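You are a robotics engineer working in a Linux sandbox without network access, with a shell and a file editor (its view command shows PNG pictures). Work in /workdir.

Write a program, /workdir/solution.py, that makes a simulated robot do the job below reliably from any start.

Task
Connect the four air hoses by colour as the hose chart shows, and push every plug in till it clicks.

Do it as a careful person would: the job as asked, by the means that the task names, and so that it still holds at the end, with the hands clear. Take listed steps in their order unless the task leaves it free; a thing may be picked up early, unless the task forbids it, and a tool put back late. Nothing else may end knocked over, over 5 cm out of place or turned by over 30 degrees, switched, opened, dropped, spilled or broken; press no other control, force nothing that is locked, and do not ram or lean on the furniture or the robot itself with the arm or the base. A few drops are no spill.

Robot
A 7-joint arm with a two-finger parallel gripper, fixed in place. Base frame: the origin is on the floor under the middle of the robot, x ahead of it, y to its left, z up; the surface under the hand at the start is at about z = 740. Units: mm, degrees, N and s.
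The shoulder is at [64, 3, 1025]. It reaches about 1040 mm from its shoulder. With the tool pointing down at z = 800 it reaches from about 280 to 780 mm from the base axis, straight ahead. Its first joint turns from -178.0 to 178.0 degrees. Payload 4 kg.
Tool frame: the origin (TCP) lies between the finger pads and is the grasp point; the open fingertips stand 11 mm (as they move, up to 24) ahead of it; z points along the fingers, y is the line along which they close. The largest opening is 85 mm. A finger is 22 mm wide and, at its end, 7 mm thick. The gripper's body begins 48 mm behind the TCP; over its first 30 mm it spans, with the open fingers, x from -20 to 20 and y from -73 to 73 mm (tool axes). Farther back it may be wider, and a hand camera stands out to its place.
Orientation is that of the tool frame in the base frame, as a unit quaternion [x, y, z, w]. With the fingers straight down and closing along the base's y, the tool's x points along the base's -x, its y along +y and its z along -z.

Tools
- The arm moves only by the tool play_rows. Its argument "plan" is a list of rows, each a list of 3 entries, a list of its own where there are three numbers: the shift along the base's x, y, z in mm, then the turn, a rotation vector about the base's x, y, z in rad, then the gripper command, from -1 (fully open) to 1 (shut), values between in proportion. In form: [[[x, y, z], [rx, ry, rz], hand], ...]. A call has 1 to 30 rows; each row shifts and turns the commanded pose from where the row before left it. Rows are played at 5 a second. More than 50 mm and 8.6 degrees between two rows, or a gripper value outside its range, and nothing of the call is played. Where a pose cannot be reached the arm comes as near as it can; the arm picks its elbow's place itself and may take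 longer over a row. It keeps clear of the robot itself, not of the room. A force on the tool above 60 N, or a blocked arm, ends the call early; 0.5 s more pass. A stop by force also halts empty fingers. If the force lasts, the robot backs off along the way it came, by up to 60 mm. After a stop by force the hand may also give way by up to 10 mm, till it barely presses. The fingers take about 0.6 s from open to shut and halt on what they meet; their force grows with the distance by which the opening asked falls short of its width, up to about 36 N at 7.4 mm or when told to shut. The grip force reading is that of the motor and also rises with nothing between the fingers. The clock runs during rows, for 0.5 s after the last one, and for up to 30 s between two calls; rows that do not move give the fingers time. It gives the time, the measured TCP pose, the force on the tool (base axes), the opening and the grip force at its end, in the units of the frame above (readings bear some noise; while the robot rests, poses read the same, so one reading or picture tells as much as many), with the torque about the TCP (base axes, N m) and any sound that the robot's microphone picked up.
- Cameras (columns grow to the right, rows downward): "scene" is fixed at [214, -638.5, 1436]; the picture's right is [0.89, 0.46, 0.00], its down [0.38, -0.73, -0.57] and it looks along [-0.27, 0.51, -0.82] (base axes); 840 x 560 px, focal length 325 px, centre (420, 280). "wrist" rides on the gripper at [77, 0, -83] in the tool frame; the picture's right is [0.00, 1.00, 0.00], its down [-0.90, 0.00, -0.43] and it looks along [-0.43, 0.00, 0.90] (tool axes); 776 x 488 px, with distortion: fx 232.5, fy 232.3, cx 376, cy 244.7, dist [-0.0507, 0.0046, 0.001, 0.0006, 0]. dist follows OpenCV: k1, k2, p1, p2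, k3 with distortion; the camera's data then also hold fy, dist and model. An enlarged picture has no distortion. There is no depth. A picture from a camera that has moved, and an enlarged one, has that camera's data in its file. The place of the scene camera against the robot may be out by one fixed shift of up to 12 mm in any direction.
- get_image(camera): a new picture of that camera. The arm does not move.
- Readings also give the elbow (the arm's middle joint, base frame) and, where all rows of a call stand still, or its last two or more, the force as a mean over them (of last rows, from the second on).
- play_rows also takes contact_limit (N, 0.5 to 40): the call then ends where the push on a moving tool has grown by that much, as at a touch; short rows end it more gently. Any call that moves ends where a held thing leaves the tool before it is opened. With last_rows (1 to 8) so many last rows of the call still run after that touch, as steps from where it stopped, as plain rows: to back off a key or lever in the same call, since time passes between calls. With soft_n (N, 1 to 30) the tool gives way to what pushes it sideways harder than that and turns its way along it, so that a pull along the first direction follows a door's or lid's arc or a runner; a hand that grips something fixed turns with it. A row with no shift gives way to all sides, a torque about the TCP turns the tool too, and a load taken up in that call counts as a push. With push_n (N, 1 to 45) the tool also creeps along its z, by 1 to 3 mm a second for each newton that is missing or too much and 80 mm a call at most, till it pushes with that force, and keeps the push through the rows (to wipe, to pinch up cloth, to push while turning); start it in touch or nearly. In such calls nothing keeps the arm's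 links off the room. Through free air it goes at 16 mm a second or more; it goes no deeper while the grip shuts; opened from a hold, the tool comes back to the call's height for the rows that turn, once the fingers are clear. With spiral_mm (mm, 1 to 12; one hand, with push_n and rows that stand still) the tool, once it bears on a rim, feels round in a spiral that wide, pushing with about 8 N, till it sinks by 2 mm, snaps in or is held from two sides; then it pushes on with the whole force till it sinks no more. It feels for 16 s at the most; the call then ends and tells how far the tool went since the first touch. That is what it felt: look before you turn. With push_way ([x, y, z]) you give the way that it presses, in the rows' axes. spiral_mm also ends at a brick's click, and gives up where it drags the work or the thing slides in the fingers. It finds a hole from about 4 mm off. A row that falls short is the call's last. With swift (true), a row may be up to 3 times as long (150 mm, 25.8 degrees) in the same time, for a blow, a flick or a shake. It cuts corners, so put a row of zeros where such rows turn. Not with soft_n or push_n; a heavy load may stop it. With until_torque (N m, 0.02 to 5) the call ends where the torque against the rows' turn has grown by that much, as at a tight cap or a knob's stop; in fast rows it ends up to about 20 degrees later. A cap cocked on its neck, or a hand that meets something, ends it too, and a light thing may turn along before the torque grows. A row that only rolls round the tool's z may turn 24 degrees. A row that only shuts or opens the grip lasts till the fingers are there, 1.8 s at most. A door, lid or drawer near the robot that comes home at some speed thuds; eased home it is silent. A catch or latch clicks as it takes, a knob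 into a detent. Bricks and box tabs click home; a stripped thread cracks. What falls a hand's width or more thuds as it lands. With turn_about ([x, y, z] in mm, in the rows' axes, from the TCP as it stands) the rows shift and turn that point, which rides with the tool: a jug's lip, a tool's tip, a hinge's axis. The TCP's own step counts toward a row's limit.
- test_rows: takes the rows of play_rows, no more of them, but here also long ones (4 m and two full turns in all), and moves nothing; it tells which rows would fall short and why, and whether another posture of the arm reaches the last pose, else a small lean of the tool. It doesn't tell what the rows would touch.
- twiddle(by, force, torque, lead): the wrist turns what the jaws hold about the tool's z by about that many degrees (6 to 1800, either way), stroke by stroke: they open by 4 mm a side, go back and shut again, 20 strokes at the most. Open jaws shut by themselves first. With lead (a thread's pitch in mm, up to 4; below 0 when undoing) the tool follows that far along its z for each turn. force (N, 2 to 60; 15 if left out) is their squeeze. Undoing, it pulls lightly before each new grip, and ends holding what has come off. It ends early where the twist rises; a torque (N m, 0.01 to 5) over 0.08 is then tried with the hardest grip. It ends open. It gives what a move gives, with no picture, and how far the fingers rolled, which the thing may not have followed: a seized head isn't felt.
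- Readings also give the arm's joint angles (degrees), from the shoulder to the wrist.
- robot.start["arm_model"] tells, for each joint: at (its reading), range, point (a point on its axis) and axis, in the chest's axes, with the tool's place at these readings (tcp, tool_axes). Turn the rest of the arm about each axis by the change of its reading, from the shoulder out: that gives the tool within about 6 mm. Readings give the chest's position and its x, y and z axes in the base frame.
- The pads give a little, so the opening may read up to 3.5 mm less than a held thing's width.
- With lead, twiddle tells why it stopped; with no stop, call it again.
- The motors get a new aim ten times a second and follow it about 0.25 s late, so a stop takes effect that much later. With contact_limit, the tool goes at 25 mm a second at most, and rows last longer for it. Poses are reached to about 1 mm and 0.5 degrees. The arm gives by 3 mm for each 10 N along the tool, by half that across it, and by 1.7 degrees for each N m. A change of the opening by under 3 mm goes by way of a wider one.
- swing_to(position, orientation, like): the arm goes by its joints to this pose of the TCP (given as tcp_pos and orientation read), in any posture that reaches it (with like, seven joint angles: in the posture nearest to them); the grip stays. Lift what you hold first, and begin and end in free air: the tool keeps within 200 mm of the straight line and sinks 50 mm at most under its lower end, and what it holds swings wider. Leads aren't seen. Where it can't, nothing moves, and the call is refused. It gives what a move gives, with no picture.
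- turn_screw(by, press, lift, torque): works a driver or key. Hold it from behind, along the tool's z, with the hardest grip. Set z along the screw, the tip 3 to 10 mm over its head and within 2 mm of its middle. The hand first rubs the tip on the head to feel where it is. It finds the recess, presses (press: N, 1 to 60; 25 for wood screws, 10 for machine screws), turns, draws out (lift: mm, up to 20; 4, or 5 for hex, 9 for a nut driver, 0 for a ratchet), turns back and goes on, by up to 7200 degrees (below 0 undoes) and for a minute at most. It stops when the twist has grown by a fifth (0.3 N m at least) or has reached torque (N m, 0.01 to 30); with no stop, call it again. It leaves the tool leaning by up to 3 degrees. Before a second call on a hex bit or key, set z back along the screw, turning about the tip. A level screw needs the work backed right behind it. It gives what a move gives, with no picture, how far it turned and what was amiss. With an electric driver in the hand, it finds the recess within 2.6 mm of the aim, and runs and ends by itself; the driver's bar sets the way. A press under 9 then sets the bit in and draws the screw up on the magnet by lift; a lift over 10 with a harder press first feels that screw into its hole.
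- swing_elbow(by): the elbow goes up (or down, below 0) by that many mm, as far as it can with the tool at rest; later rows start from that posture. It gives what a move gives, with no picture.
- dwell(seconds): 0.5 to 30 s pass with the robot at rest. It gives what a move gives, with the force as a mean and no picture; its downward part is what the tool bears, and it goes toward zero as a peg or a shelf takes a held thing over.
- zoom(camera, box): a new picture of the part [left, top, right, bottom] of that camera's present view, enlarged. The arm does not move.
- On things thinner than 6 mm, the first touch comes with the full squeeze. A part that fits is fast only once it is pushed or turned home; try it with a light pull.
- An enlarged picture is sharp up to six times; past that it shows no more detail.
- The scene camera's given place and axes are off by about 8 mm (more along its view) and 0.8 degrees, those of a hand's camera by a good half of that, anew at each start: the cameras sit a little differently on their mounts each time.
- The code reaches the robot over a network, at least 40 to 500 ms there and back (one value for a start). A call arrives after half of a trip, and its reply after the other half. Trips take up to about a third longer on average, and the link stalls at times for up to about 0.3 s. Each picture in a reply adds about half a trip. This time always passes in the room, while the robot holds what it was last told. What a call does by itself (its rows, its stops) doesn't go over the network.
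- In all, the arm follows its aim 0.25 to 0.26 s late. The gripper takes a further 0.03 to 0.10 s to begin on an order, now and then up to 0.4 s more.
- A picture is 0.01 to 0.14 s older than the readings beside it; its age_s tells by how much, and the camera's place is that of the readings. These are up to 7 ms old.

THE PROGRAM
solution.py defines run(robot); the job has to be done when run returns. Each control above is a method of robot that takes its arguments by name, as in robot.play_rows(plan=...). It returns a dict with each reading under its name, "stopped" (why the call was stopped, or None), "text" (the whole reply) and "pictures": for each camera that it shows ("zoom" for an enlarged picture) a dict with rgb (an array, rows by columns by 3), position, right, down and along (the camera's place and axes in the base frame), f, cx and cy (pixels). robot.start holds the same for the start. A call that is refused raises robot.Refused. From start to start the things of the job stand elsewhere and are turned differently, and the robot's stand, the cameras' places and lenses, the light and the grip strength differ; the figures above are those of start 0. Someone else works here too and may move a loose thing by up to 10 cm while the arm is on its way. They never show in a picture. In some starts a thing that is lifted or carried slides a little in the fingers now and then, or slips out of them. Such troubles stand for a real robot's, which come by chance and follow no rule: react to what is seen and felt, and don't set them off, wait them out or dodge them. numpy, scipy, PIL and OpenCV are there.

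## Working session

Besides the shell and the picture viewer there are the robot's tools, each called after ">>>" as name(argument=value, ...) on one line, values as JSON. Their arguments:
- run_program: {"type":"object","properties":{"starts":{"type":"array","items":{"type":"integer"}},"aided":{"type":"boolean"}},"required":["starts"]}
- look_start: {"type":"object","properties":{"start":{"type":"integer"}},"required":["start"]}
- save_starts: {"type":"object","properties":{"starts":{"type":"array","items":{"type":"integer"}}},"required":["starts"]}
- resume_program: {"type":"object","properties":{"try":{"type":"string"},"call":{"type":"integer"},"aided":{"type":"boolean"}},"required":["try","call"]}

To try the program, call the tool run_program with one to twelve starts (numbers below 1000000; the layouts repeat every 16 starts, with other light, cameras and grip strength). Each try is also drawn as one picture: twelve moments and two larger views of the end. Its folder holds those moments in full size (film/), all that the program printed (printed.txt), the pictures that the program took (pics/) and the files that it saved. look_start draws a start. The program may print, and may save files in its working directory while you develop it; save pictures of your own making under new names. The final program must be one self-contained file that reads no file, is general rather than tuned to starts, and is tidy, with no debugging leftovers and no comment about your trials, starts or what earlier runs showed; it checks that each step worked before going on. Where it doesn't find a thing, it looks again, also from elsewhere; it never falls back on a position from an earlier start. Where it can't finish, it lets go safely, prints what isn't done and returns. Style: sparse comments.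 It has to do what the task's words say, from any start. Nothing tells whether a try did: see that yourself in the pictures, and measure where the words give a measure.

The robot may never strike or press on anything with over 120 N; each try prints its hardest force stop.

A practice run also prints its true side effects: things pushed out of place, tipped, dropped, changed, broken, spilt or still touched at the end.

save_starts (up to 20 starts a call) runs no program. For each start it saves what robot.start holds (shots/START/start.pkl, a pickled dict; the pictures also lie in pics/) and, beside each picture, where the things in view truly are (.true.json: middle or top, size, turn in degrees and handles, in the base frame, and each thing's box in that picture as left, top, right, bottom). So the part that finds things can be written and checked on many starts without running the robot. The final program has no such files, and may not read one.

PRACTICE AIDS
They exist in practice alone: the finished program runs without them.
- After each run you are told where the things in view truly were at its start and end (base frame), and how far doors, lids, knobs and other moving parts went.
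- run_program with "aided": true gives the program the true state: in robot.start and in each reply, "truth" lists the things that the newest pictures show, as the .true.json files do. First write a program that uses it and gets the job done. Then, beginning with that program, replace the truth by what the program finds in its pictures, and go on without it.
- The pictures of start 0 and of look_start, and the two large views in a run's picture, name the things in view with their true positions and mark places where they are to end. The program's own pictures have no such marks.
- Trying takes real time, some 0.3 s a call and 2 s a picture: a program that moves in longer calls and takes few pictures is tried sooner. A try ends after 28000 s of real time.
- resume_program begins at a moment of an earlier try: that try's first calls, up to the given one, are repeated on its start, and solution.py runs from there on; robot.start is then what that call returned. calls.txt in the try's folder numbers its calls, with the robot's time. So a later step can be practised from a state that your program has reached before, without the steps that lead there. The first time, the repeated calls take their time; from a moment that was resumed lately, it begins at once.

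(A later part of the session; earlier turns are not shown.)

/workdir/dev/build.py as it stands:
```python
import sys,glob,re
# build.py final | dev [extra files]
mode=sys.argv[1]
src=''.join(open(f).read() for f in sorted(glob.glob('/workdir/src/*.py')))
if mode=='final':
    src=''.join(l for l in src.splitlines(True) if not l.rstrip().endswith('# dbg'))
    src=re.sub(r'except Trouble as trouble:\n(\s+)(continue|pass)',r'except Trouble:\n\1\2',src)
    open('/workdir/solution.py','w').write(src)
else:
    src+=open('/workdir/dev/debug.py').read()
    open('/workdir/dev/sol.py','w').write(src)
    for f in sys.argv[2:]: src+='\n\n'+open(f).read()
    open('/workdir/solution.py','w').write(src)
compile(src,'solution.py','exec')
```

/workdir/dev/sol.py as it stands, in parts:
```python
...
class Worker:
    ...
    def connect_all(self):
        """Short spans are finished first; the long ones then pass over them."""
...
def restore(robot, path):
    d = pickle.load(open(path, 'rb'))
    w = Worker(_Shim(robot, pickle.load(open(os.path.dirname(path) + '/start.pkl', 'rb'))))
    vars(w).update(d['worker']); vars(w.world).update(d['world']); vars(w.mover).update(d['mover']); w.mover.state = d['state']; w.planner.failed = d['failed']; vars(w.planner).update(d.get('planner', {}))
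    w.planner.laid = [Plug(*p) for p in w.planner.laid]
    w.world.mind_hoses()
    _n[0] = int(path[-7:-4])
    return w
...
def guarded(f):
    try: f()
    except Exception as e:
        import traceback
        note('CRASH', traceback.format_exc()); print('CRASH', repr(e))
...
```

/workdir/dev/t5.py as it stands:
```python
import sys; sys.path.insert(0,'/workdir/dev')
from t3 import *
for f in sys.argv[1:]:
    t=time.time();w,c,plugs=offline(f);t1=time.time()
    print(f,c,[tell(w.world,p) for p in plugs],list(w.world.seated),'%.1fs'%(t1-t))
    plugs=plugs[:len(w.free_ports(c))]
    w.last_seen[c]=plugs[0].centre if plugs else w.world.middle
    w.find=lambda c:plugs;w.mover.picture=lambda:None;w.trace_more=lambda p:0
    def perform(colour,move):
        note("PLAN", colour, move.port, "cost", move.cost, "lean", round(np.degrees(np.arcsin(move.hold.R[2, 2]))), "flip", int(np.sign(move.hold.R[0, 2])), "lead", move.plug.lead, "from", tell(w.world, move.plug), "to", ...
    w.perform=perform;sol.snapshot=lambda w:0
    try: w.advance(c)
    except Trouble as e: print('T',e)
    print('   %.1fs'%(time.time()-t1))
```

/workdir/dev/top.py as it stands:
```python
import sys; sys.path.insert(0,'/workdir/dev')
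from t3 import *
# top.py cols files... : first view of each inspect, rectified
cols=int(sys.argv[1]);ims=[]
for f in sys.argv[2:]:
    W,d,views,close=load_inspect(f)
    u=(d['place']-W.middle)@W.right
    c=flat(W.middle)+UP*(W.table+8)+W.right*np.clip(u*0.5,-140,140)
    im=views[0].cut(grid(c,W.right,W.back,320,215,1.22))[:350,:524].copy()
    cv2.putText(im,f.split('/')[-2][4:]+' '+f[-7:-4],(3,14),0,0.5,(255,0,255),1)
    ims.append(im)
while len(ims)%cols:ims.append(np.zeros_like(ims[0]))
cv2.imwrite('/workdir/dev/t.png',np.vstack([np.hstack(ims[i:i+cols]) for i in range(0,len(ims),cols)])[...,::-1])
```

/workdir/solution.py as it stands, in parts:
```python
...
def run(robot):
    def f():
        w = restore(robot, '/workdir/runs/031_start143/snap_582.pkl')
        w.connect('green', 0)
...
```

```bash
cd /workdir && cat src/a_core.py
```

```text
"""Connect four air hoses as the hose chart shows and click every plug home."""
import contextlib
import functools
import itertools
from collections import namedtuple

import cv2
import numpy as np
from PIL import Image, ImageDraw, ImageFont
from scipy import ndimage
from scipy.optimize import least_squares, linear_sum_assignment
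from scipy.sparse.csgraph import connected_components, dijkstra
from scipy.spatial import cKDTree
from scipy.spatial.transform import Rotation as Rot

UP = np.array([0., 0., 1.])
COLOURS = ("red", "green", "blue", "black")
VALVE, GRIPPER, CYLINDER = "1234", "AB", "CD"

# Sizes of the parts in mm. A plug's place is the middle of its hexagon.
TABLE_GUESS = 740.
PORT_HEIGHT, BLOCK_HEIGHT, PORT_PITCH, LABEL_OFFSET = 56.5, 42.5, 60., 25.
HEX_FLAT, HEX_CORNER, HEX_HALF = 7., 8.08, 12.
SLEEVE_RADIUS, SLEEVE_FOOT, COLLAR_RADIUS, COLLAR_FOOT = 8.8, 16., 7.7, 3.5
NOSE_RADIUS, NOSE_END, FERRULE_RADIUS, FERRULE_END = 4., 24., 4.5, -22.
CHART_WIDTH, CHART_HEIGHT, CHART_LEAN = 420., 305., np.radians(29)
CHART_CIRCLES = np.array([[x, 214.] for x in (-102, -34, 34, 102)]
                         + [[x, 74.] for x in (-142, -74, 68, 136)])
# Boxes round the middle of a block's ports: left, right, front, back, height.
BLOCK_BOXES = {
    VALVE: [(-119, 119, -36, 22, 43), (-112, 112, 20, 52, 40), (-146, 146, -35, 28, 5)],
    GRIPPER: [(-56, 56, -38, 20, 43), (-56, 56, -47, -36, 34), (-45, 45, -88, -40, 32), (-71, 71, -35, 27, 5)],
    CYLINDER: [(-47, 47, -34, 20, 43), (46, 77, -12, 8, 32), (-47, 47, -46, 38, 5)],
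}
UNDER_ROD = (43, 68, -18, 14, 24)
FINGER_TIP, FINGER_HALF = 24., 11.
CAMERA = np.array([77., 0., -83.])
CAMERA_AXES = np.array([[0, -0.903, -0.429], [1, 0, 0], [0, -0.429, 0.903]])
CAMERA_AIM = np.array([-0.32, 0., 0.947])
SEATED, HOVER, TETHER, TAUT, ARCH, IN_THE_OPEN = 12., 22., 340., 250., 225., 85.
PLUG_WIDTHS, HOSE_WIDTHS = (11.5, 17.3), (0.9, 10.)
SURE, LIKELY, PROUD = 0.6, 0.5, 0.45
PATIENCE_S = 6000

Pose = namedtuple("Pose", "p R")
# With a `lead`, it stands for a place on the hose that many mm behind the plug.
Plug = namedtuple("Plug", "centre axis roll score free lead", defaults=(0., 0., UP, 0.))
Way = namedtuple("Way", "cost poses postures approach")
Move = namedtuple("Move", "cost plug hold opening end easy twist port way low", defaults=(0., None, None, False))


class Trouble(Exception):
    """A step did not work out."""


class HeldUp(Trouble):
    """Something held back a hose that was being carried."""


class Impasse(Trouble):
    """There is no step to try."""


def unit(v):
    v = np.asarray(v, float)
    return v / np.sqrt((v * v).sum(-1, keepdims=True) + 1e-18)


def dist(a, b):
    return np.linalg.norm(np.subtract(a, b), axis=-1)


def flat(v):
    return np.asarray(v, float) * [1, 1, 0]


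def heading(deg):
    a = np.radians(deg)
    return np.stack([np.cos(a), np.sin(a), np.zeros_like(a)], -1)


def bearing(v):
    return np.degrees(np.arctan2(v[..., 1], v[..., 0]))


def wrap(deg):
    return (deg + 180) % 360 - 180


def angle_between(a, b):
    return np.degrees(np.arccos(np.clip(np.sum(unit(a) * unit(b), -1), -1, 1)))


def ramp(x, low, high):
    return np.clip((x - low) / (high - low), 0, 1)


def frame(z, x):
    z = unit(z)
    x = unit(x - z * (z @ x))
    return np.column_stack([x, np.cross(z, x), z])


def aimed(yaw, tilt):
    """Axes whose z leans by `tilt` from straight down towards the heading `yaw`; y is level."""
    s, c = np.sin(np.radians(tilt)), np.cos(np.radians(tilt))
    return frame(heading(yaw) * s - UP * c, heading(yaw) * c + UP * s)


def aim_of(R):
    yaw = bearing(np.cross(UP, R[:, 1]))
    return yaw, np.degrees(np.arctan2(R[:, 2] @ heading(yaw), -R[2, 2]))


def turn(axis, deg):
    return Rot.from_rotvec(unit(axis) * np.radians(deg)).as_matrix()


def plane_turn(angle, i, j):
    m = np.zeros(np.shape(angle) + (3, 3))
    m[..., 3 - i - j, 3 - i - j] = 1
    m[..., i, i] = m[..., j, j] = np.cos(angle)
    m[..., j, i], m[..., i, j] = np.sin(angle), -np.sin(angle)
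    return m


def rz(angle):
    return plane_turn(angle, 0, 1)


def ry(angle):
    return plane_turn(angle, 2, 0)


def rotation_between(Ra, Rb):
    return Rot.from_matrix(Rb @ Ra.T).as_rotvec()


def between(a, b, step=35., degrees=10.):
    """Poses on the straight way from a (left out) to b."""
    w = rotation_between(a.R, b.R)
    n = int(max(dist(a.p, b.p) / step, np.degrees(np.linalg.norm(w)) / degrees)) + 1
    return [Pose(a.p + (b.p - a.p) * t, Rot.from_rotvec(w * t).as_matrix() @ a.R)
            for t in np.arange(1, n + 1) / n]


def steps(length, step=40.):
    n = int(length / step) + 1
    return np.arange(1, n + 1) / n


def shifted(pose, by):
    return Pose(pose.p + by, pose.R)


def sample(image, uv):
    uv = np.clip(uv, -1e4, 1e4).astype(np.float32)
    return cv2.remap(image, uv[..., 0], uv[..., 1], cv2.INTER_LINEAR)


def grid(origin, right, up, half_w, half_h, step):
    """Points of a plane, laid out as a picture."""
    a = np.arange(-half_w, half_w + step / 2, step)[None, :, None]
    b = np.arange(half_h, -half_h - step / 2, -step)[:, None, None]
    return origin + a * right + b * up


class View:
    """A picture with its camera; `mount` corrects how the camera sits on the hand."""

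    def __init__(self, picture, hand=None, mount=np.zeros(6)):
        self.picture, self.hand, self.rgb = picture, hand, picture["rgb"]
        axes = np.column_stack([picture[k] for k in ("right", "down", "along")])
        self.pos = picture["position"] + axes @ mount[:3]
        self.axes = axes @ Rot.from_rotvec(mount[3:]).as_matrix()
        self.f = np.array([picture["f"], picture.get("fy", picture["f"])])
        self.centre = np.array([picture["cx"], picture["cy"]])
        self.dist = picture.get("dist")

    def remounted(self, mount):
        return View(self.picture, self.hand, mount)

    def depth(self, points):
        return (points - self.pos) @ self.axes[:, 2]

    def scale(self, points):
        return self.f[0] / np.maximum(self.depth(points), 1)

    def project(self, points):
        c = (points - self.pos) @ self.axes
        xy = c[..., :2] / np.maximum(c[..., 2:], 1e-3)
        if self.dist is not None:
            k1, k2, p1, p2, k3 = self.dist
            x, y = xy[..., 0], xy[..., 1]
            r = np.minimum(x * x + y * y, 9)
            xy = np.stack([x * k + 2 * p1 * x * y + p2 * (r + 2 * x * x),
                           y * k + 2 * p2 * x * y + p1 * (r + 2 * y * y)], -1)
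        return xy * self.f + self.centre

    def rays(self, uv):
        xy = (uv - self.centre) / self.f
        if self.dist is not None and len(xy):
            xy = cv2.undistortPoints(xy[:, None], np.eye(3), np.array(self.dist))[:, 0]
        return unit(np.column_stack([xy, np.ones(len(xy))]) @ self.axes.T)

    def cut(self, points):
        return sample(self.rgb, self.project(points))

    def unhidden(self, boxes=()):
        """Mask of the pixels that neither the hand nor the given boxes cover."""
        mask = np.ones(self.rgb.shape[:2], np.uint8)
        c = (self.hand[:, :3] - self.pos) @ self.axes
        balls = self.hand[(c[:, 2] > self.hand[:, 3]) & (c[:, 2] > 0.4 * np.linalg.norm(c, axis=1))]
        for uv, r in zip(self.project(balls[:, :3]), self.scale(balls[:, :3]) * balls[:, 3]):
            cv2.circle(mask, (int(uv[0]), int(uv[1])), int(1.15 * r + 1 + self.f[0] / 80), 0, -1)
        for centre, axes, half in boxes:
            points = centre + (np.array(list(itertools.product(np.linspace(-1, 1, 7), repeat=3))) * (half + 2)) @ axes.T
            points = points[self.depth(points) > 0.35 * dist(points, self.pos)]
            if len(points):
                cv2.fillConvexPoly(mask, cv2.convexHull(self.project(points).astype(np.int32)), 0)
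        return mask

    def sees(self, points, boxes=()):
        ahead = self.depth(points) > 0.35 * dist(points, self.pos)
        return (sample(self.unhidden(boxes), self.project(points)) > 0) & ahead


class Arm:
    """The arm as shoulder, elbow and wrist; exact enough to choose postures."""

    SWIVELS = np.arange(-90, 91, 10.)

    def __init__(self, start):
        model = start["arm_model"]
        points = np.array(model["point"]) + start["chest position"]
        self.shoulder = np.array([points[0, 0], points[0, 1], points[1, 2]])
        self.upper, self.fore = dist(points[3], points[1]), dist(points[5], points[3])
        self.hand = dist(model["tcp"], model["point"][5])
        self.low, self.high = np.array(model["range"]).T
        self.low[3] = 16

    def forward(self, q):
        q = np.radians(q)
        a = rz(q[..., 0]) @ ry(q[..., 1])
        b = a @ rz(-q[..., 2]) @ ry(q[..., 3])
        c = b @ rz(-q[..., 4]) @ ry(q[..., 5]) @ rz(np.pi - q[..., 6])
        elbow = self.shoulder + self.upper * a[..., 2]
        wrist = elbow + self.fore * b[..., 2]
        return Pose(wrist + self.hand * c[..., 2], c), elbow, wrist

    def inverse(self, pose):
        """Postures that reach the pose, and how awkward each is."""
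        d = pose.p - self.hand * pose.R[:, 2] - self.shoulder
        span = np.linalg.norm(d)
        bend = (span ** 2 - self.upper ** 2 - self.fore ** 2) / (2 * self.upper * self.fore)
        if abs(bend) >= 1:
            return np.zeros((0, 7)), np.zeros(0)
        d = d / span
        side = unit(np.cross(UP, d))
        swivel = np.radians(self.SWIVELS)[:, None]
        out = np.cos(swivel) * np.cross(d, side) + np.sin(swivel) * side
        c = (span ** 2 + self.upper ** 2 - self.fore ** 2) / (2 * span * self.upper)
        u = c * d + np.sqrt(1 - c * c) * out
        q1, q2 = np.arctan2(u[:, 1], u[:, 0]), np.arccos(u[:, 2])
        a = rz(q1) @ ry(q2)
        f = np.einsum("nij,ni->nj", a, span * d - self.upper * u)
        q3, q4 = -np.arctan2(f[:, 1], f[:, 0]), np.full(len(u), np.arccos(bend))
        m = (a @ rz(-q3) @ ry(q4)).transpose(0, 2, 1) @ pose.R
        q5, q6 = -np.arctan2(m[:, 1, 2], m[:, 0, 2]), np.arccos(np.clip(m[:, 2, 2], -1, 1))
        q7 = np.pi - np.arctan2(m[:, 2, 1], -m[:, 2, 0])
        q = np.degrees(np.column_stack([q1, q2, q3, q4, q5, q6, q7]))
        q = wrap(np.vstack([q, q * [1, 1, 1, 1, 1, -1, 1] + [0, 0, 0, 0, 180, 0, 180]]))
        slack = np.minimum(q - self.low, self.high - q).min(1)
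        cost = ((np.tile(self.SWIVELS, 2) / 55) ** 2 + 2 * ramp(slack, 22, 5)
                + 2 * ramp(abs(q[:, 5]), 25, 5) + 2 * ramp(abs(q[:, 2]), 90, 130))
        return q[slack > 5], cost[slack > 5]

    def reachable(self, pose):
        """The pose, moved in or out if the wrist would be too far or too near."""
        d = pose.p - self.hand * pose.R[:, 2] - self.shoulder
        span = np.clip(np.linalg.norm(d), 285, self.upper + self.fore - 18)
        return shifted(pose, unit(flat(d)) * np.sqrt(max(span ** 2 - d[2] ** 2, 0)) - flat(d))

    def links(self, q):
        _, elbow, wrist = self.forward(q)
        parts = [self.shoulder + (elbow - self.shoulder) * t for t in (0.7, 1)]
        parts += [elbow + (wrist - elbow) * t for t in (0.25, 0.5, 0.75)]
        centres = np.stack(parts, -2)
        return np.concatenate([centres, np.full(centres.shape[:-1] + (1,), 58.)], -1)


N_TIPS = 24


@functools.lru_cache(64)
def hand_model(width):
    """Spheres (x, y, z, radius) in the tool frame; the first N_TIPS are the pads."""
    y = width / 2
    balls = [(x, s * (y + 3.5), z, 3.5)
             for s in (-1, 1) for x in (-7.5, 0, 7.5) for z in (20.5, 12, 3, -7)]
    for s in (-1, 1):
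        balls += [(0, s * (y + 8), 6, 8), (0, s * (y + 10), -6, 10), (0, s * (y + 8), -24, 18),
                  (0, s * (y + 24), -24, 14), (0, s * (0.55 * y + 40), -44, 16),
                  (0, s * (0.25 * y + 51), -66, 16), (0, s * 24, -46, 19), (0, s * 26, -78, 22),
                  (-42, s * 12, -95, 15), (-42, s * 12, -112, 15),
                  (81, s * 9, -96, 19), (61, s * 30, -153, 19)]
    balls += [(0, 0, -66, 21), (52, 0, -113, 9), (61, 0, -153, 19), (0, 0, -122, 40),
              (0, 0, -165, 41), (0, 0, -210, 41), (0, 0, -255, 46), (0, 0, -310, 54)]
    return np.array(balls, float)


def plug_model(centre, axis):
    return np.array([[*(centre + s * axis), r]
                     for s, r in ((20, 4.5), (7, 8.3), (0, 8.3), (-7, 8.3), (-18, 5))])


def placed(balls, pose):
    centres = np.einsum("...ij,nj->...ni", pose.R, balls[:, :3]) + pose.p[..., None, :]
    return np.concatenate([centres, np.broadcast_to(balls[:, 3:], centres.shape[:-1] + (1,))], -1)


def stacked(poses):
    return Pose(np.array([q.p for q in poses]), np.array([q.R for q in poses]))


class World:
    """What is known of the bench, for keeping clear of it."""

    def __init__(self, shoulder):
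        self.shoulder, self.table = shoulder, TABLE_GUESS
        self.ports, self.seated, self.traces, self.boxes, self.chart_boxes = {}, {}, {}, [], []
        self.chart = self.middle = self.right = self.back = self.hoses = None

    def set_ports(self, ports, back):
        self.ports = ports
        self.middle = np.mean(list(ports.values()), 0)
        self.table = self.middle[2] - PORT_HEIGHT
        self.back, self.right = back, np.cross(back, UP)
        self.boxes = [self.box_at(names, *box) for names, boxes in BLOCK_BOXES.items() for box in boxes]

    def box_at(self, names, x0, x1, y0, y1, height):
        row = np.array([self.ports[n] for n in names])
        right = unit(flat(row[-1] - row[0]))
        axes = frame(UP, right * np.sign(right @ self.right))
        centre = row.mean(0) + axes @ [(x0 + x1) / 2, (y0 + y1) / 2, height / 2 - PORT_HEIGHT]
        return centre, axes, np.array([x1 - x0, y1 - y0, height]) / 2

    def set_chart(self, chart):
        self.chart = foot, right, up = chart
        self.chart_boxes = [
            (foot + up * CHART_HEIGHT / 2, frame(up, right), np.array([CHART_WIDTH / 2 + 8, 9, CHART_HEIGHT / 2 + 8])),
            (foot + np.cross(UP, right) * 115 + UP * 30, frame(UP, right), np.array([CHART_WIDTH / 2 + 8, 85, 30]))]

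    def gap(self, balls, table=True, skip=None):
        """Distance of each sphere from the hard things, but for the port `skip`."""
        p = balls[..., :3].reshape(-1, 3)
        posts = np.array([[*self.shoulder + 60 * UP, 70]] + [
            [*top[:2], top[2] + 40 * (name in self.seated), 9.5] for name, top in self.ports.items() if name != skip])
        out = np.hypot(p[:, :1] - posts[:, 0], p[:, 1:2] - posts[:, 1]) - posts[:, 3]
        d = np.hypot(np.maximum(out, 0), np.maximum(p[:, 2:] - posts[:, 2], 0)).min(1)
        if self.boxes:
            centres, axes, halves = (np.array(v) for v in zip(*self.boxes, *self.chart_boxes))
            e = abs((p - centres[:, None]) @ axes) - halves[:, None]
            outside = np.maximum(e, 0)
            inside = np.minimum(np.maximum(np.maximum(e[..., 0], e[..., 1]), e[..., 2]), 0)
            d = np.minimum(d, (np.sqrt(np.einsum("bni,bni->bn", outside, outside)) + inside).min(0))
        if table:
            d = np.minimum(d, p[:, 2] - self.table)
        return d.reshape(balls.shape[:-1]) - balls[..., 3]

    def plug_in(self, name, colour):
        """Note a seated plug; a finished hose counts as an upright arch till it is seen again."""
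        other = self.anchor(colour)
        self.seated[name] = colour
        if other is not None:
            t = np.linspace(0, np.pi, 60)[:, None]
            span = flat(self.ports[name] - other)
            self.traces[colour] = other + span * (1 - np.cos(t)) / 2 + UP * (ARCH - 34) * np.sin(t)

    def room_at(self, point):
        return float(self.gap(np.r_[point, 0], table=False))

    def floor_under(self, point, reach):
        """The height of the table or of the highest block within reach of a place."""
        return max([self.table] + [centre[2] + half[2] for centre, axes, half in self.boxes
                                   if (abs((point - centre) @ axes) < half + reach)[:2].all()])

    def hemmed_in(self, plugs):
        """The plugs, the one with the least room round it first."""
        return sorted(plugs, key=lambda plug: self.room_at(plug.centre))

    def outward(self, place):
        return self.right * (1 if (place - self.middle) @ self.right > 0 else -1)

    def anchor(self, colour):
        """Where the hose leaves its seated plug, if it has one."""
        tops = [self.ports[name] + (SEATED - FERRULE_END) * UP for name, c in self.seated.items() if c == colour]
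        return tops[0] if tops else None

    def under_rod(self, colour):
        """Whether a hose runs under the cylinder's rod, where it would catch when lifted."""
        centre, axes, half = self.box_at(CYLINDER, *UNDER_ROD)
        return (abs((self.traces[colour] - centre) @ axes) < half).all(1).sum() >= 3

    def hose_gap(self, balls):
        if self.hoses is None:
            return np.full(balls.shape[:-1], 1e3)
        return np.minimum(self.hoses.query(balls[..., :3], distance_upper_bound=120)[0], 120) - balls[..., 3]

    def mind_hoses(self, colour=None, plug=None):
        """Choose the traced hoses to keep clear of: all but one colour, or all but one plug of it."""
        parts = [np.zeros((0, 3))] + [p for c, p in self.traces.items() if c != colour]
        if plug is not None and colour in self.traces:
            own, reach = self.traces[colour], 30 if plug.lead else 17
            along = np.clip((own - plug.centre) @ plug.axis, -reach, reach)
            parts.append(own[dist(own, plug.centre + along[:, None] * plug.axis) > (18 if plug.lead else 12)])
        points = np.vstack(parts)
        self.hoses = cKDTree(points) if len(points) else None

    def top_near(self, place, reach):
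        """The height of the highest hose or block within reach of a place."""
        points = np.vstack([self.middle] + list(self.traces.values()))
        return max(points[dist(flat(points), flat(place)) < reach, 2].max(initial=0), self.middle[2] + 35)
```

```bash
cd /workdir && sed -i 's/w.advance(c)/w.advance(c, 0)/' dev/t5.py && ls runs/031_start143/*.pkl | tr '\n' ' ' | sed 's#runs/031_start143/##g' && python3 dev/t5.py runs/031_start143/inspect_476.pkl
```

```text
bench_008.pkl check_1277.pkl check_1328.pkl check_1708.pkl check_899.pkl hover_151.pkl hover_257.pkl hover_458.pkl hover_664.pkl hover_731.pkl hover_795.pkl hover_865.pkl inspect_046.pkl inspect_060.pkl inspect_087.pkl inspect_1028.pkl inspect_1056.pkl inspect_1086.pkl inspect_1114.pkl inspect_114.pkl inspect_1143.pkl inspect_1172.pkl inspect_1204.pkl inspect_1233.pkl inspect_1341.pkl inspect_135.pkl inspect_1369.pkl inspect_1397.pkl inspect_1425.pkl inspect_1457.pkl inspect_1485.pkl inspect_1514.pkl inspect_1546.pkl inspect_1575.pkl inspect_1604.pkl inspect_1635.pkl inspect_1665.pkl inspect_168.pkl inspect_193.pkl inspect_211.pkl inspect_240.pkl inspect_277.pkl inspect_306.pkl inspect_330.pkl inspect_364.pkl inspect_392.pkl inspect_421.pkl inspect_442.pkl inspect_476.pkl inspect_505.pkl inspect_534.pkl inspect_566.pkl inspect_594.pkl inspect_625.pkl inspect_647.pkl inspect_686.pkl inspect_716.pkl inspect_751.pkl inspect_777.pkl inspect_815.pkl inspect_846.pkl inspect_912.pkl inspect_943.pkl inspect_974.pkl inspect_995.pkl more_1292.pkl near_064.pkl near_092.pkl near_1032.pkl near_1061.pkl near_1091.pkl near_1118.pkl near_1148.pkl near_1177.pkl near_1209.pkl near_1237.pkl near_1346.pkl near_1374.pkl near_140.pkl near_1401.pkl near_1430.pkl near_1461.pkl near_1490.pkl near_1520.pkl near_1551.pkl near_1580.pkl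 near_1609.pkl near_1640.pkl near_1669.pkl near_172.pkl near_217.pkl near_246.pkl near_282.pkl near_311.pkl near_334.pkl near_368.pkl near_397.pkl near_447.pkl near_481.pkl near_509.pkl near_539.pkl near_571.pkl near_600.pkl near_630.pkl near_651.pkl near_690.pkl near_720.pkl near_757.pkl near_782.pkl near_821.pkl near_851.pkl near_916.pkl near_947.pkl near_979.pkl near_999.pkl snap_034.pkl snap_046.pkl snap_074.pkl snap_1016.pkl snap_102.pkl snap_1044.pkl snap_1074.pkl snap_1102.pkl snap_1131.pkl snap_1160.pkl snap_1191.pkl snap_1220.pkl snap_1328.pkl snap_1357.pkl snap_1385.pkl snap_1413.pkl snap_1444.pkl snap_1473.pkl snap_1501.pkl snap_1533.pkl snap_1562.pkl snap_158.pkl snap_1592.pkl snap_1623.pkl snap_1653.pkl snap_185.pkl snap_228.pkl snap_264.pkl snap_294.pkl snap_317.pkl snap_352.pkl snap_380.pkl snap_412.pkl snap_465.pkl snap_493.pkl snap_522.pkl snap_554.pkl snap_582.pkl snap_613.pkl snap_634.pkl snap_673.pkl snap_701.pkl snap_738.pkl snap_768.pkl snap_805.pkl snap_834.pkl snap_899.pkl snap_931.pkl snap_962.pkl snap_983.pkl start.pkl world_034.pkl runs/031_start143/inspect_476.pkl green ['(302,-226,7|-56,0|0.68)'] ['2', 'A', '3'] 0.9s
[0] FREE 7.98 drag []
[0] PLAN green None cost 7.98 lean 0 flip 1 lead 0.0 from (302,-226,7|-56,0|0.68) to (394,-164,17|-31,0|0.00) easy 25 top 14
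   1.4s
```

```bash
cd /workdir && python3 dev/build.py dev /tmp/r.py && tail -8 solution.py
```

```text
FORCE = False


def run(robot):
    def f():
        w = restore(robot, '/workdir/runs/031_start143/snap_582.pkl')
        w.connect('green', 0)
    guarded(f)
```

>>> resume_program(try="031_start143", call=582)

```text
start 143: the program ran to its end; ended at 1742 s after 150 calls; force stops 0; side effects: none; picture: runs/032_start143/film.png
truly, at the start (base frame, mm): blue air hose middle [713.0, -291.0, 743.0]; blue hose plug middle [593.0, -296.0, 747.0], turned 14.0 degrees; blue hose plug middle [603.0, -340.0, 747.0], turned 13.0 degrees; red air hose middle [532.0, -104.0, 743.0]; red hose plug middle [447.0, -189.0, 747.0], turned 81.0 degrees; red hose plug middle [484.0, -214.0, 747.0], turned 53.0 degrees; green air hose middle [224.0, -645.0, 744.0]; green hose plug middle [221.0, -525.0, 747.0], turned 154.0 degrees; green hose plug middle [265.0, -532.0, 747.0], turned 174.0 degrees; black air hose middle [257.0, -717.0, 744.0]; black hose plug middle [363.0, -660.0, 747.0], turned -150.0 degrees; black hose plug middle [377.0, -703.0, 747.0], turned 24.0 degrees; hose chart middle [649.0, -658.0, 873.0], turned -131.0 degrees
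truly, at the end (base frame, mm): blue air hose middle [724.0, -286.0, 743.0]; blue hose plug middle [597.0, -286.0, 747.0], turned -17.0 degrees; blue hose plug middle [621.0, -329.0, 747.0], turned -87.0 degrees; red air hose middle [527.0, -389.0, 818.0]; red hose plug middle [452.0, -304.0, 807.0], turned 41.0 degrees; red hose plug middle [498.0, -484.0, 807.0], turned 171.0 degrees; green air hose middle [348.0, -485.0, 812.0]; green hose plug middle [279.0, -477.0, 807.0], turned 19.0 degrees; green hose plug middle [455.0, -526.0, 808.0], turned 55.0 degrees; black air hose middle [215.0, -690.0, 744.0]; black hose plug middle [172.0, -536.0, 747.0], turned -96.0 degrees; black hose plug middle [377.0, -703.0, 747.0], turned -58.0 degrees
Setback: the green end was held up on its way
Setback: the green end was held up on its way
```

```bash
cd /workdir && cat runs/032_start143/log.txt | cut -c1-220
```

```text
[594] inspect green (317,-69,9|30,-0|0.68) (247,-162,35|-148,-43|0.31) {'red': (69, 742), 'green': (346, 808), 'blue': (567, 746), 'black': (722, 784)}
[594] FREE 8.39 drag []
[594] PLAN green None cost 8.39 lean 30 flip 1 lead 0.0 from (317,-69,9|30,-0|0.74) to (436,48,17|44,-0|0.00) easy 13 top -5
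[598] near [ 0.    0.74 -0.8 ] 0.75 0.69
[600] down [-0.88 -0.03 -0.85] None
[601] width 15.2 [0.3 0.2 0.7]
[602] stopped stopped in row 4: the force on the tool changed by as much as was asked; the commanded pose now lies on the row's line, as far along as the tool got [-0.2  1.5  0.3] 15.2
[603] stopped stopped in row 2: the force on the tool changed by as much as was asked; the commanded pose now lies on the row's line, as far along as the tool got [-0.1  3.4 -0.2] 15.2
[609] TROUBLE the green end was held up on its way
[621] inspect green (317,-66,7|31,0|0.64) (242,-159,7|-1,0|0.20) {'red': (269, 850), 'green': (498, 838), 'blue': (668, 748), 'black': (807, 786)}
[621] FREE 10.07 drag []
[621] PLAN green None cost 10.07 lean 0 flip 1 lead 0.0 from (317,-66,7|31,0|0.70) to (412,-130,17|11,0|0.00) easy -20 top 14
[627] near [-0.    1.39 -1.63] 0.23 0.73
[630] down [-0.85  0.62 -1.39] None
[631] width 16.2 [ 0.6 -0.3  1.2]
[650] inspect green (389,-129,7|-4,0|0.65) (226,-147,18|-74,-11|0.25) {'red': (488, 852), 'green': (449, 834), 'blue': (365, 848), 'black': (822, 786)}
[650] FREE 9.84 drag []
[650] PLAN green None cost 9.84 lean 30 flip 1 lead 0.0 from (389,-129,7|-4,0|0.71) to (426,93,17|52,-0|0.00) easy 56 top 16
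[654] near [-0.    1.36 -0.53] 0.28 0.72
[658] down [-0.45  0.44 -0.37] None
[659] width 15.9 [-0.2 -0.2  0.8]
[660] stopped stopped in row 6: the force on the tool changed by as much as was asked; the commanded pose now lies on the row's line, as far along as the tool got [-0.2  2.4 -1.2] 15.9
[661] stopped stopped in row 2: the force on the tool changed by as much as was asked; the commanded pose now lies on the row's line, as far along as the tool got [ 0.   2.9 -0.8] 15.9
[667] TROUBLE the green end was held up on its way
[679] inspect green (409,-108,7|13,0|0.57) (156,-44,87|116,49|0.22) {'red': (241, 850), 'green': (484, 832), 'blue': (150, 748), 'black': (859, 760)}
[679] FREE 10.0 drag []
[679] PLAN green None cost 10.0 lean 30 flip -1 lead 0.0 from (409,-108,7|13,0|0.63) to (436,48,17|9,-0|0.00) easy -4 top 16
[684] near [-0.    0.52  2.7 ] 0.43 0.67
[686] down [ 0.18  0.45 -0.37] None
[687] width 14.0 [-0.2 -0.3  1. ]
[703] inspect green (427,55,7|35,0|0.63) {'red': (516, 866), 'green': (520, 842), 'blue': (427, 750), 'black': (812, 772)}
[703] PLAN green D cost 5.32 lean 55 flip 1 lead 0.0 from (427,55,7|35,0|0.69) to (211,-158,91|-85,-0|0.00) easy -95 top 200
[708] near [ 0.    2.35 -0.8 ] 1.13 0.6
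[712] down [-1.3  -1.71 -1.36] None
[713] width 16.1 [ 0.6 -0.4  0.3]
[725] hover [ 0.6  -0.14 -0.11]
[726] touch [  0.14  -1.22 -12.39] [-0.2  0.4  0.9]
[727] pushed 14 [1.96 0.78 0.21] [0.2 0.1 0.6] ['snap'] stopped in row 8: it sank and bears again, or is held from two sides; the commanded pose is now the measured one 16.1
[728] pushed 20 [1.25 0.72 0.81] [-2.9  5.8 20.3] [None] None 16.1
[729] SEATED D
```

View /workdir/runs/032_start143/film.png

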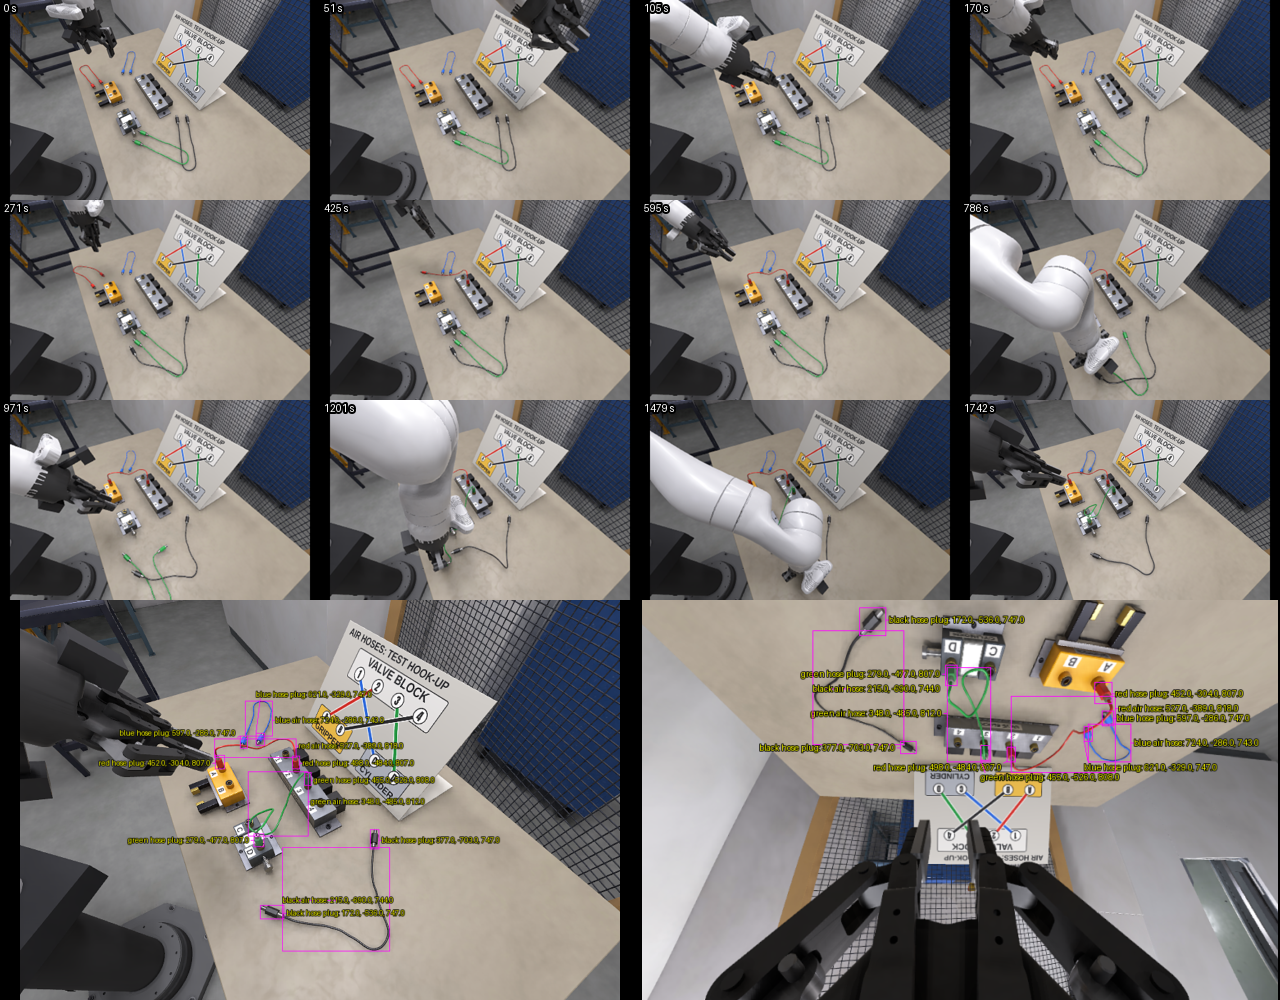

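```bash
cd /workdir && python3 dev/top.py 3 runs/032_start143/inspect_*.pkl
```

```text
Traceback (most recent call last):
  File "/workdir/dev/top.py", line 6, in <module>
    W,d,views,close=load_inspect(f)
                    ~~~~~~~~~~~~^^^
  File "/workdir/dev/t3.py", line 47, in load_inspect
    W,mount=load_world(os.path.dirname(f));d=pickle.load(open(f,'rb'))
            ~~~~~~~~~~^^^^^^^^^^^^^^^^^^^^
  File "/workdir/dev/t3.py", line 7, in load_world
    w=pickle.load(open(glob.glob(d+'/world_*.pkl')[0],'rb'))
                       ~~~~~~~~~~~~~~~~~~~~~~~~~~~^^^
IndexError: list index out of range
```

View /workdir/dev/t.png

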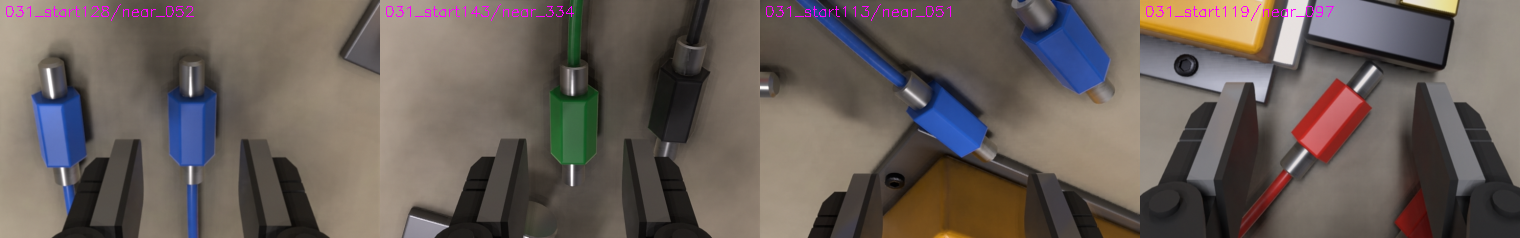

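```bash
cd /workdir && cp runs/031_start143/world_034.pkl runs/032_start143/ && python3 dev/top.py 3 runs/032_start143/inspect_*.pkl
```

```text
(no output)
```

View /workdir/dev/t.png

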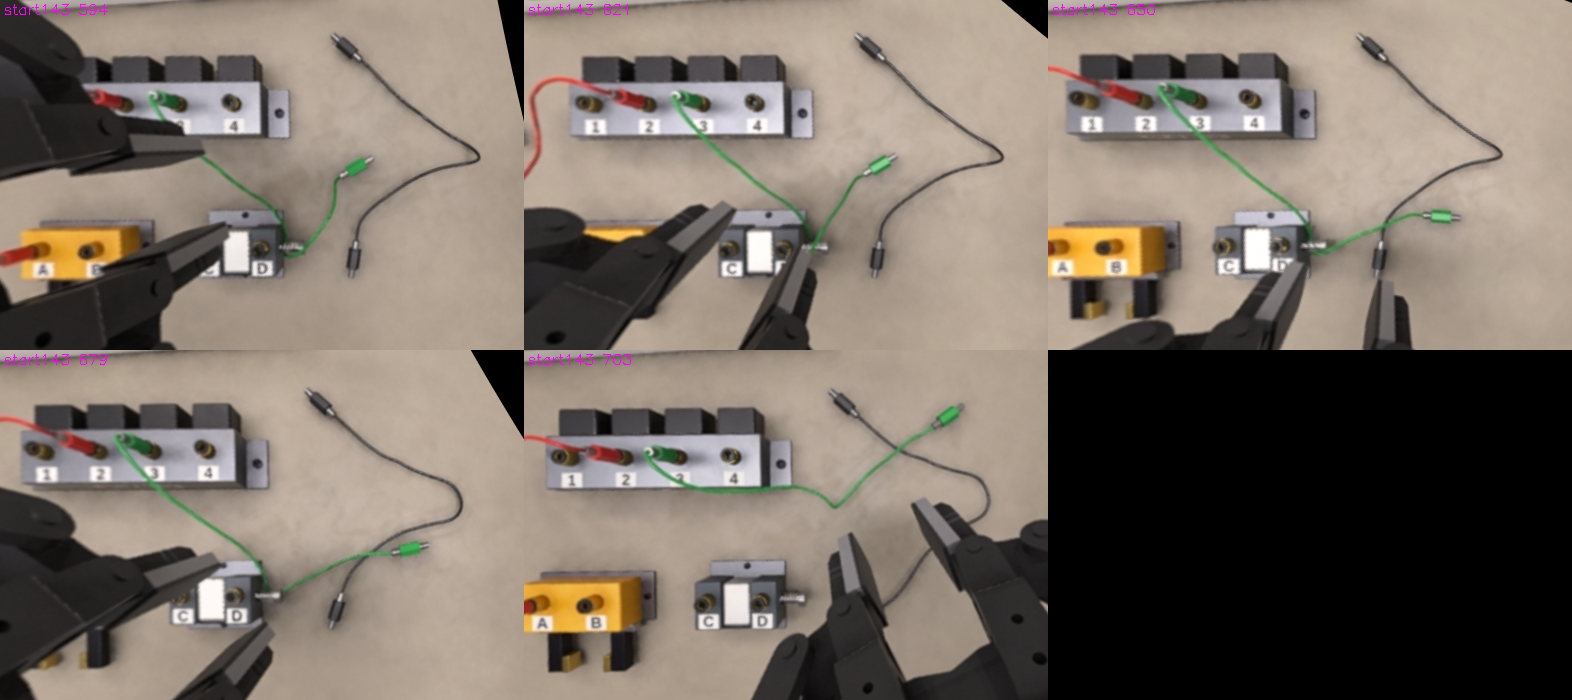

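```bash
cd /workdir && cat > /tmp/r.py <<'E'
def run(robot):
    def f():
        w = restore(robot, '/workdir/runs/031_start143/snap_465.pkl')
        w.connect_all()
    guarded(f)
E
python3 dev/build.py dev /tmp/r.py
```

```text
(no output)
```

>>> resume_program(try="031_start143", call=465)

```text
start 143: the program ran to its end; ended at 2052 s after 428 calls; force stops 0; side effects: none; picture: runs/033_start143/film.png
truly, at the start (base frame, mm): blue air hose middle [713.0, -291.0, 743.0]; blue hose plug middle [593.0, -296.0, 747.0], turned 14.0 degrees; blue hose plug middle [603.0, -340.0, 747.0], turned 13.0 degrees; red air hose middle [532.0, -104.0, 743.0]; red hose plug middle [447.0, -189.0, 747.0], turned 81.0 degrees; red hose plug middle [484.0, -214.0, 747.0], turned 53.0 degrees; green air hose middle [224.0, -645.0, 744.0]; green hose plug middle [221.0, -525.0, 747.0], turned 154.0 degrees; green hose plug middle [265.0, -532.0, 747.0], turned 174.0 degrees; black air hose middle [257.0, -717.0, 744.0]; black hose plug middle [363.0, -660.0, 747.0], turned -150.0 degrees; black hose plug middle [377.0, -703.0, 747.0], turned 24.0 degrees; hose chart middle [649.0, -658.0, 873.0], turned -131.0 degrees
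truly, at the end (base frame, mm): blue air hose middle [457.0, -410.0, 842.0]; blue hose plug middle [540.0, -441.0, 807.0], turned 68.0 degrees; blue hose plug middle [321.0, -433.0, 807.0], turned -170.0 degrees; red air hose middle [492.0, -391.0, 837.0]; red hose plug middle [452.0, -304.0, 807.0], turned 41.0 degrees; red hose plug middle [498.0, -484.0, 807.0], turned 171.0 degrees; green air hose middle [365.0, -490.0, 807.0]; green hose plug middle [279.0, -477.0, 807.0], turned 42.0 degrees; green hose plug middle [455.0, -527.0, 807.0], turned 51.0 degrees; black air hose middle [382.0, -468.0, 839.0]; black hose plug middle [410.0, -346.0, 807.0], turned 88.0 degrees; black hose plug middle [413.0, -569.0, 807.0], turned -101.0 degrees
Pressing the plug in port B again.
```

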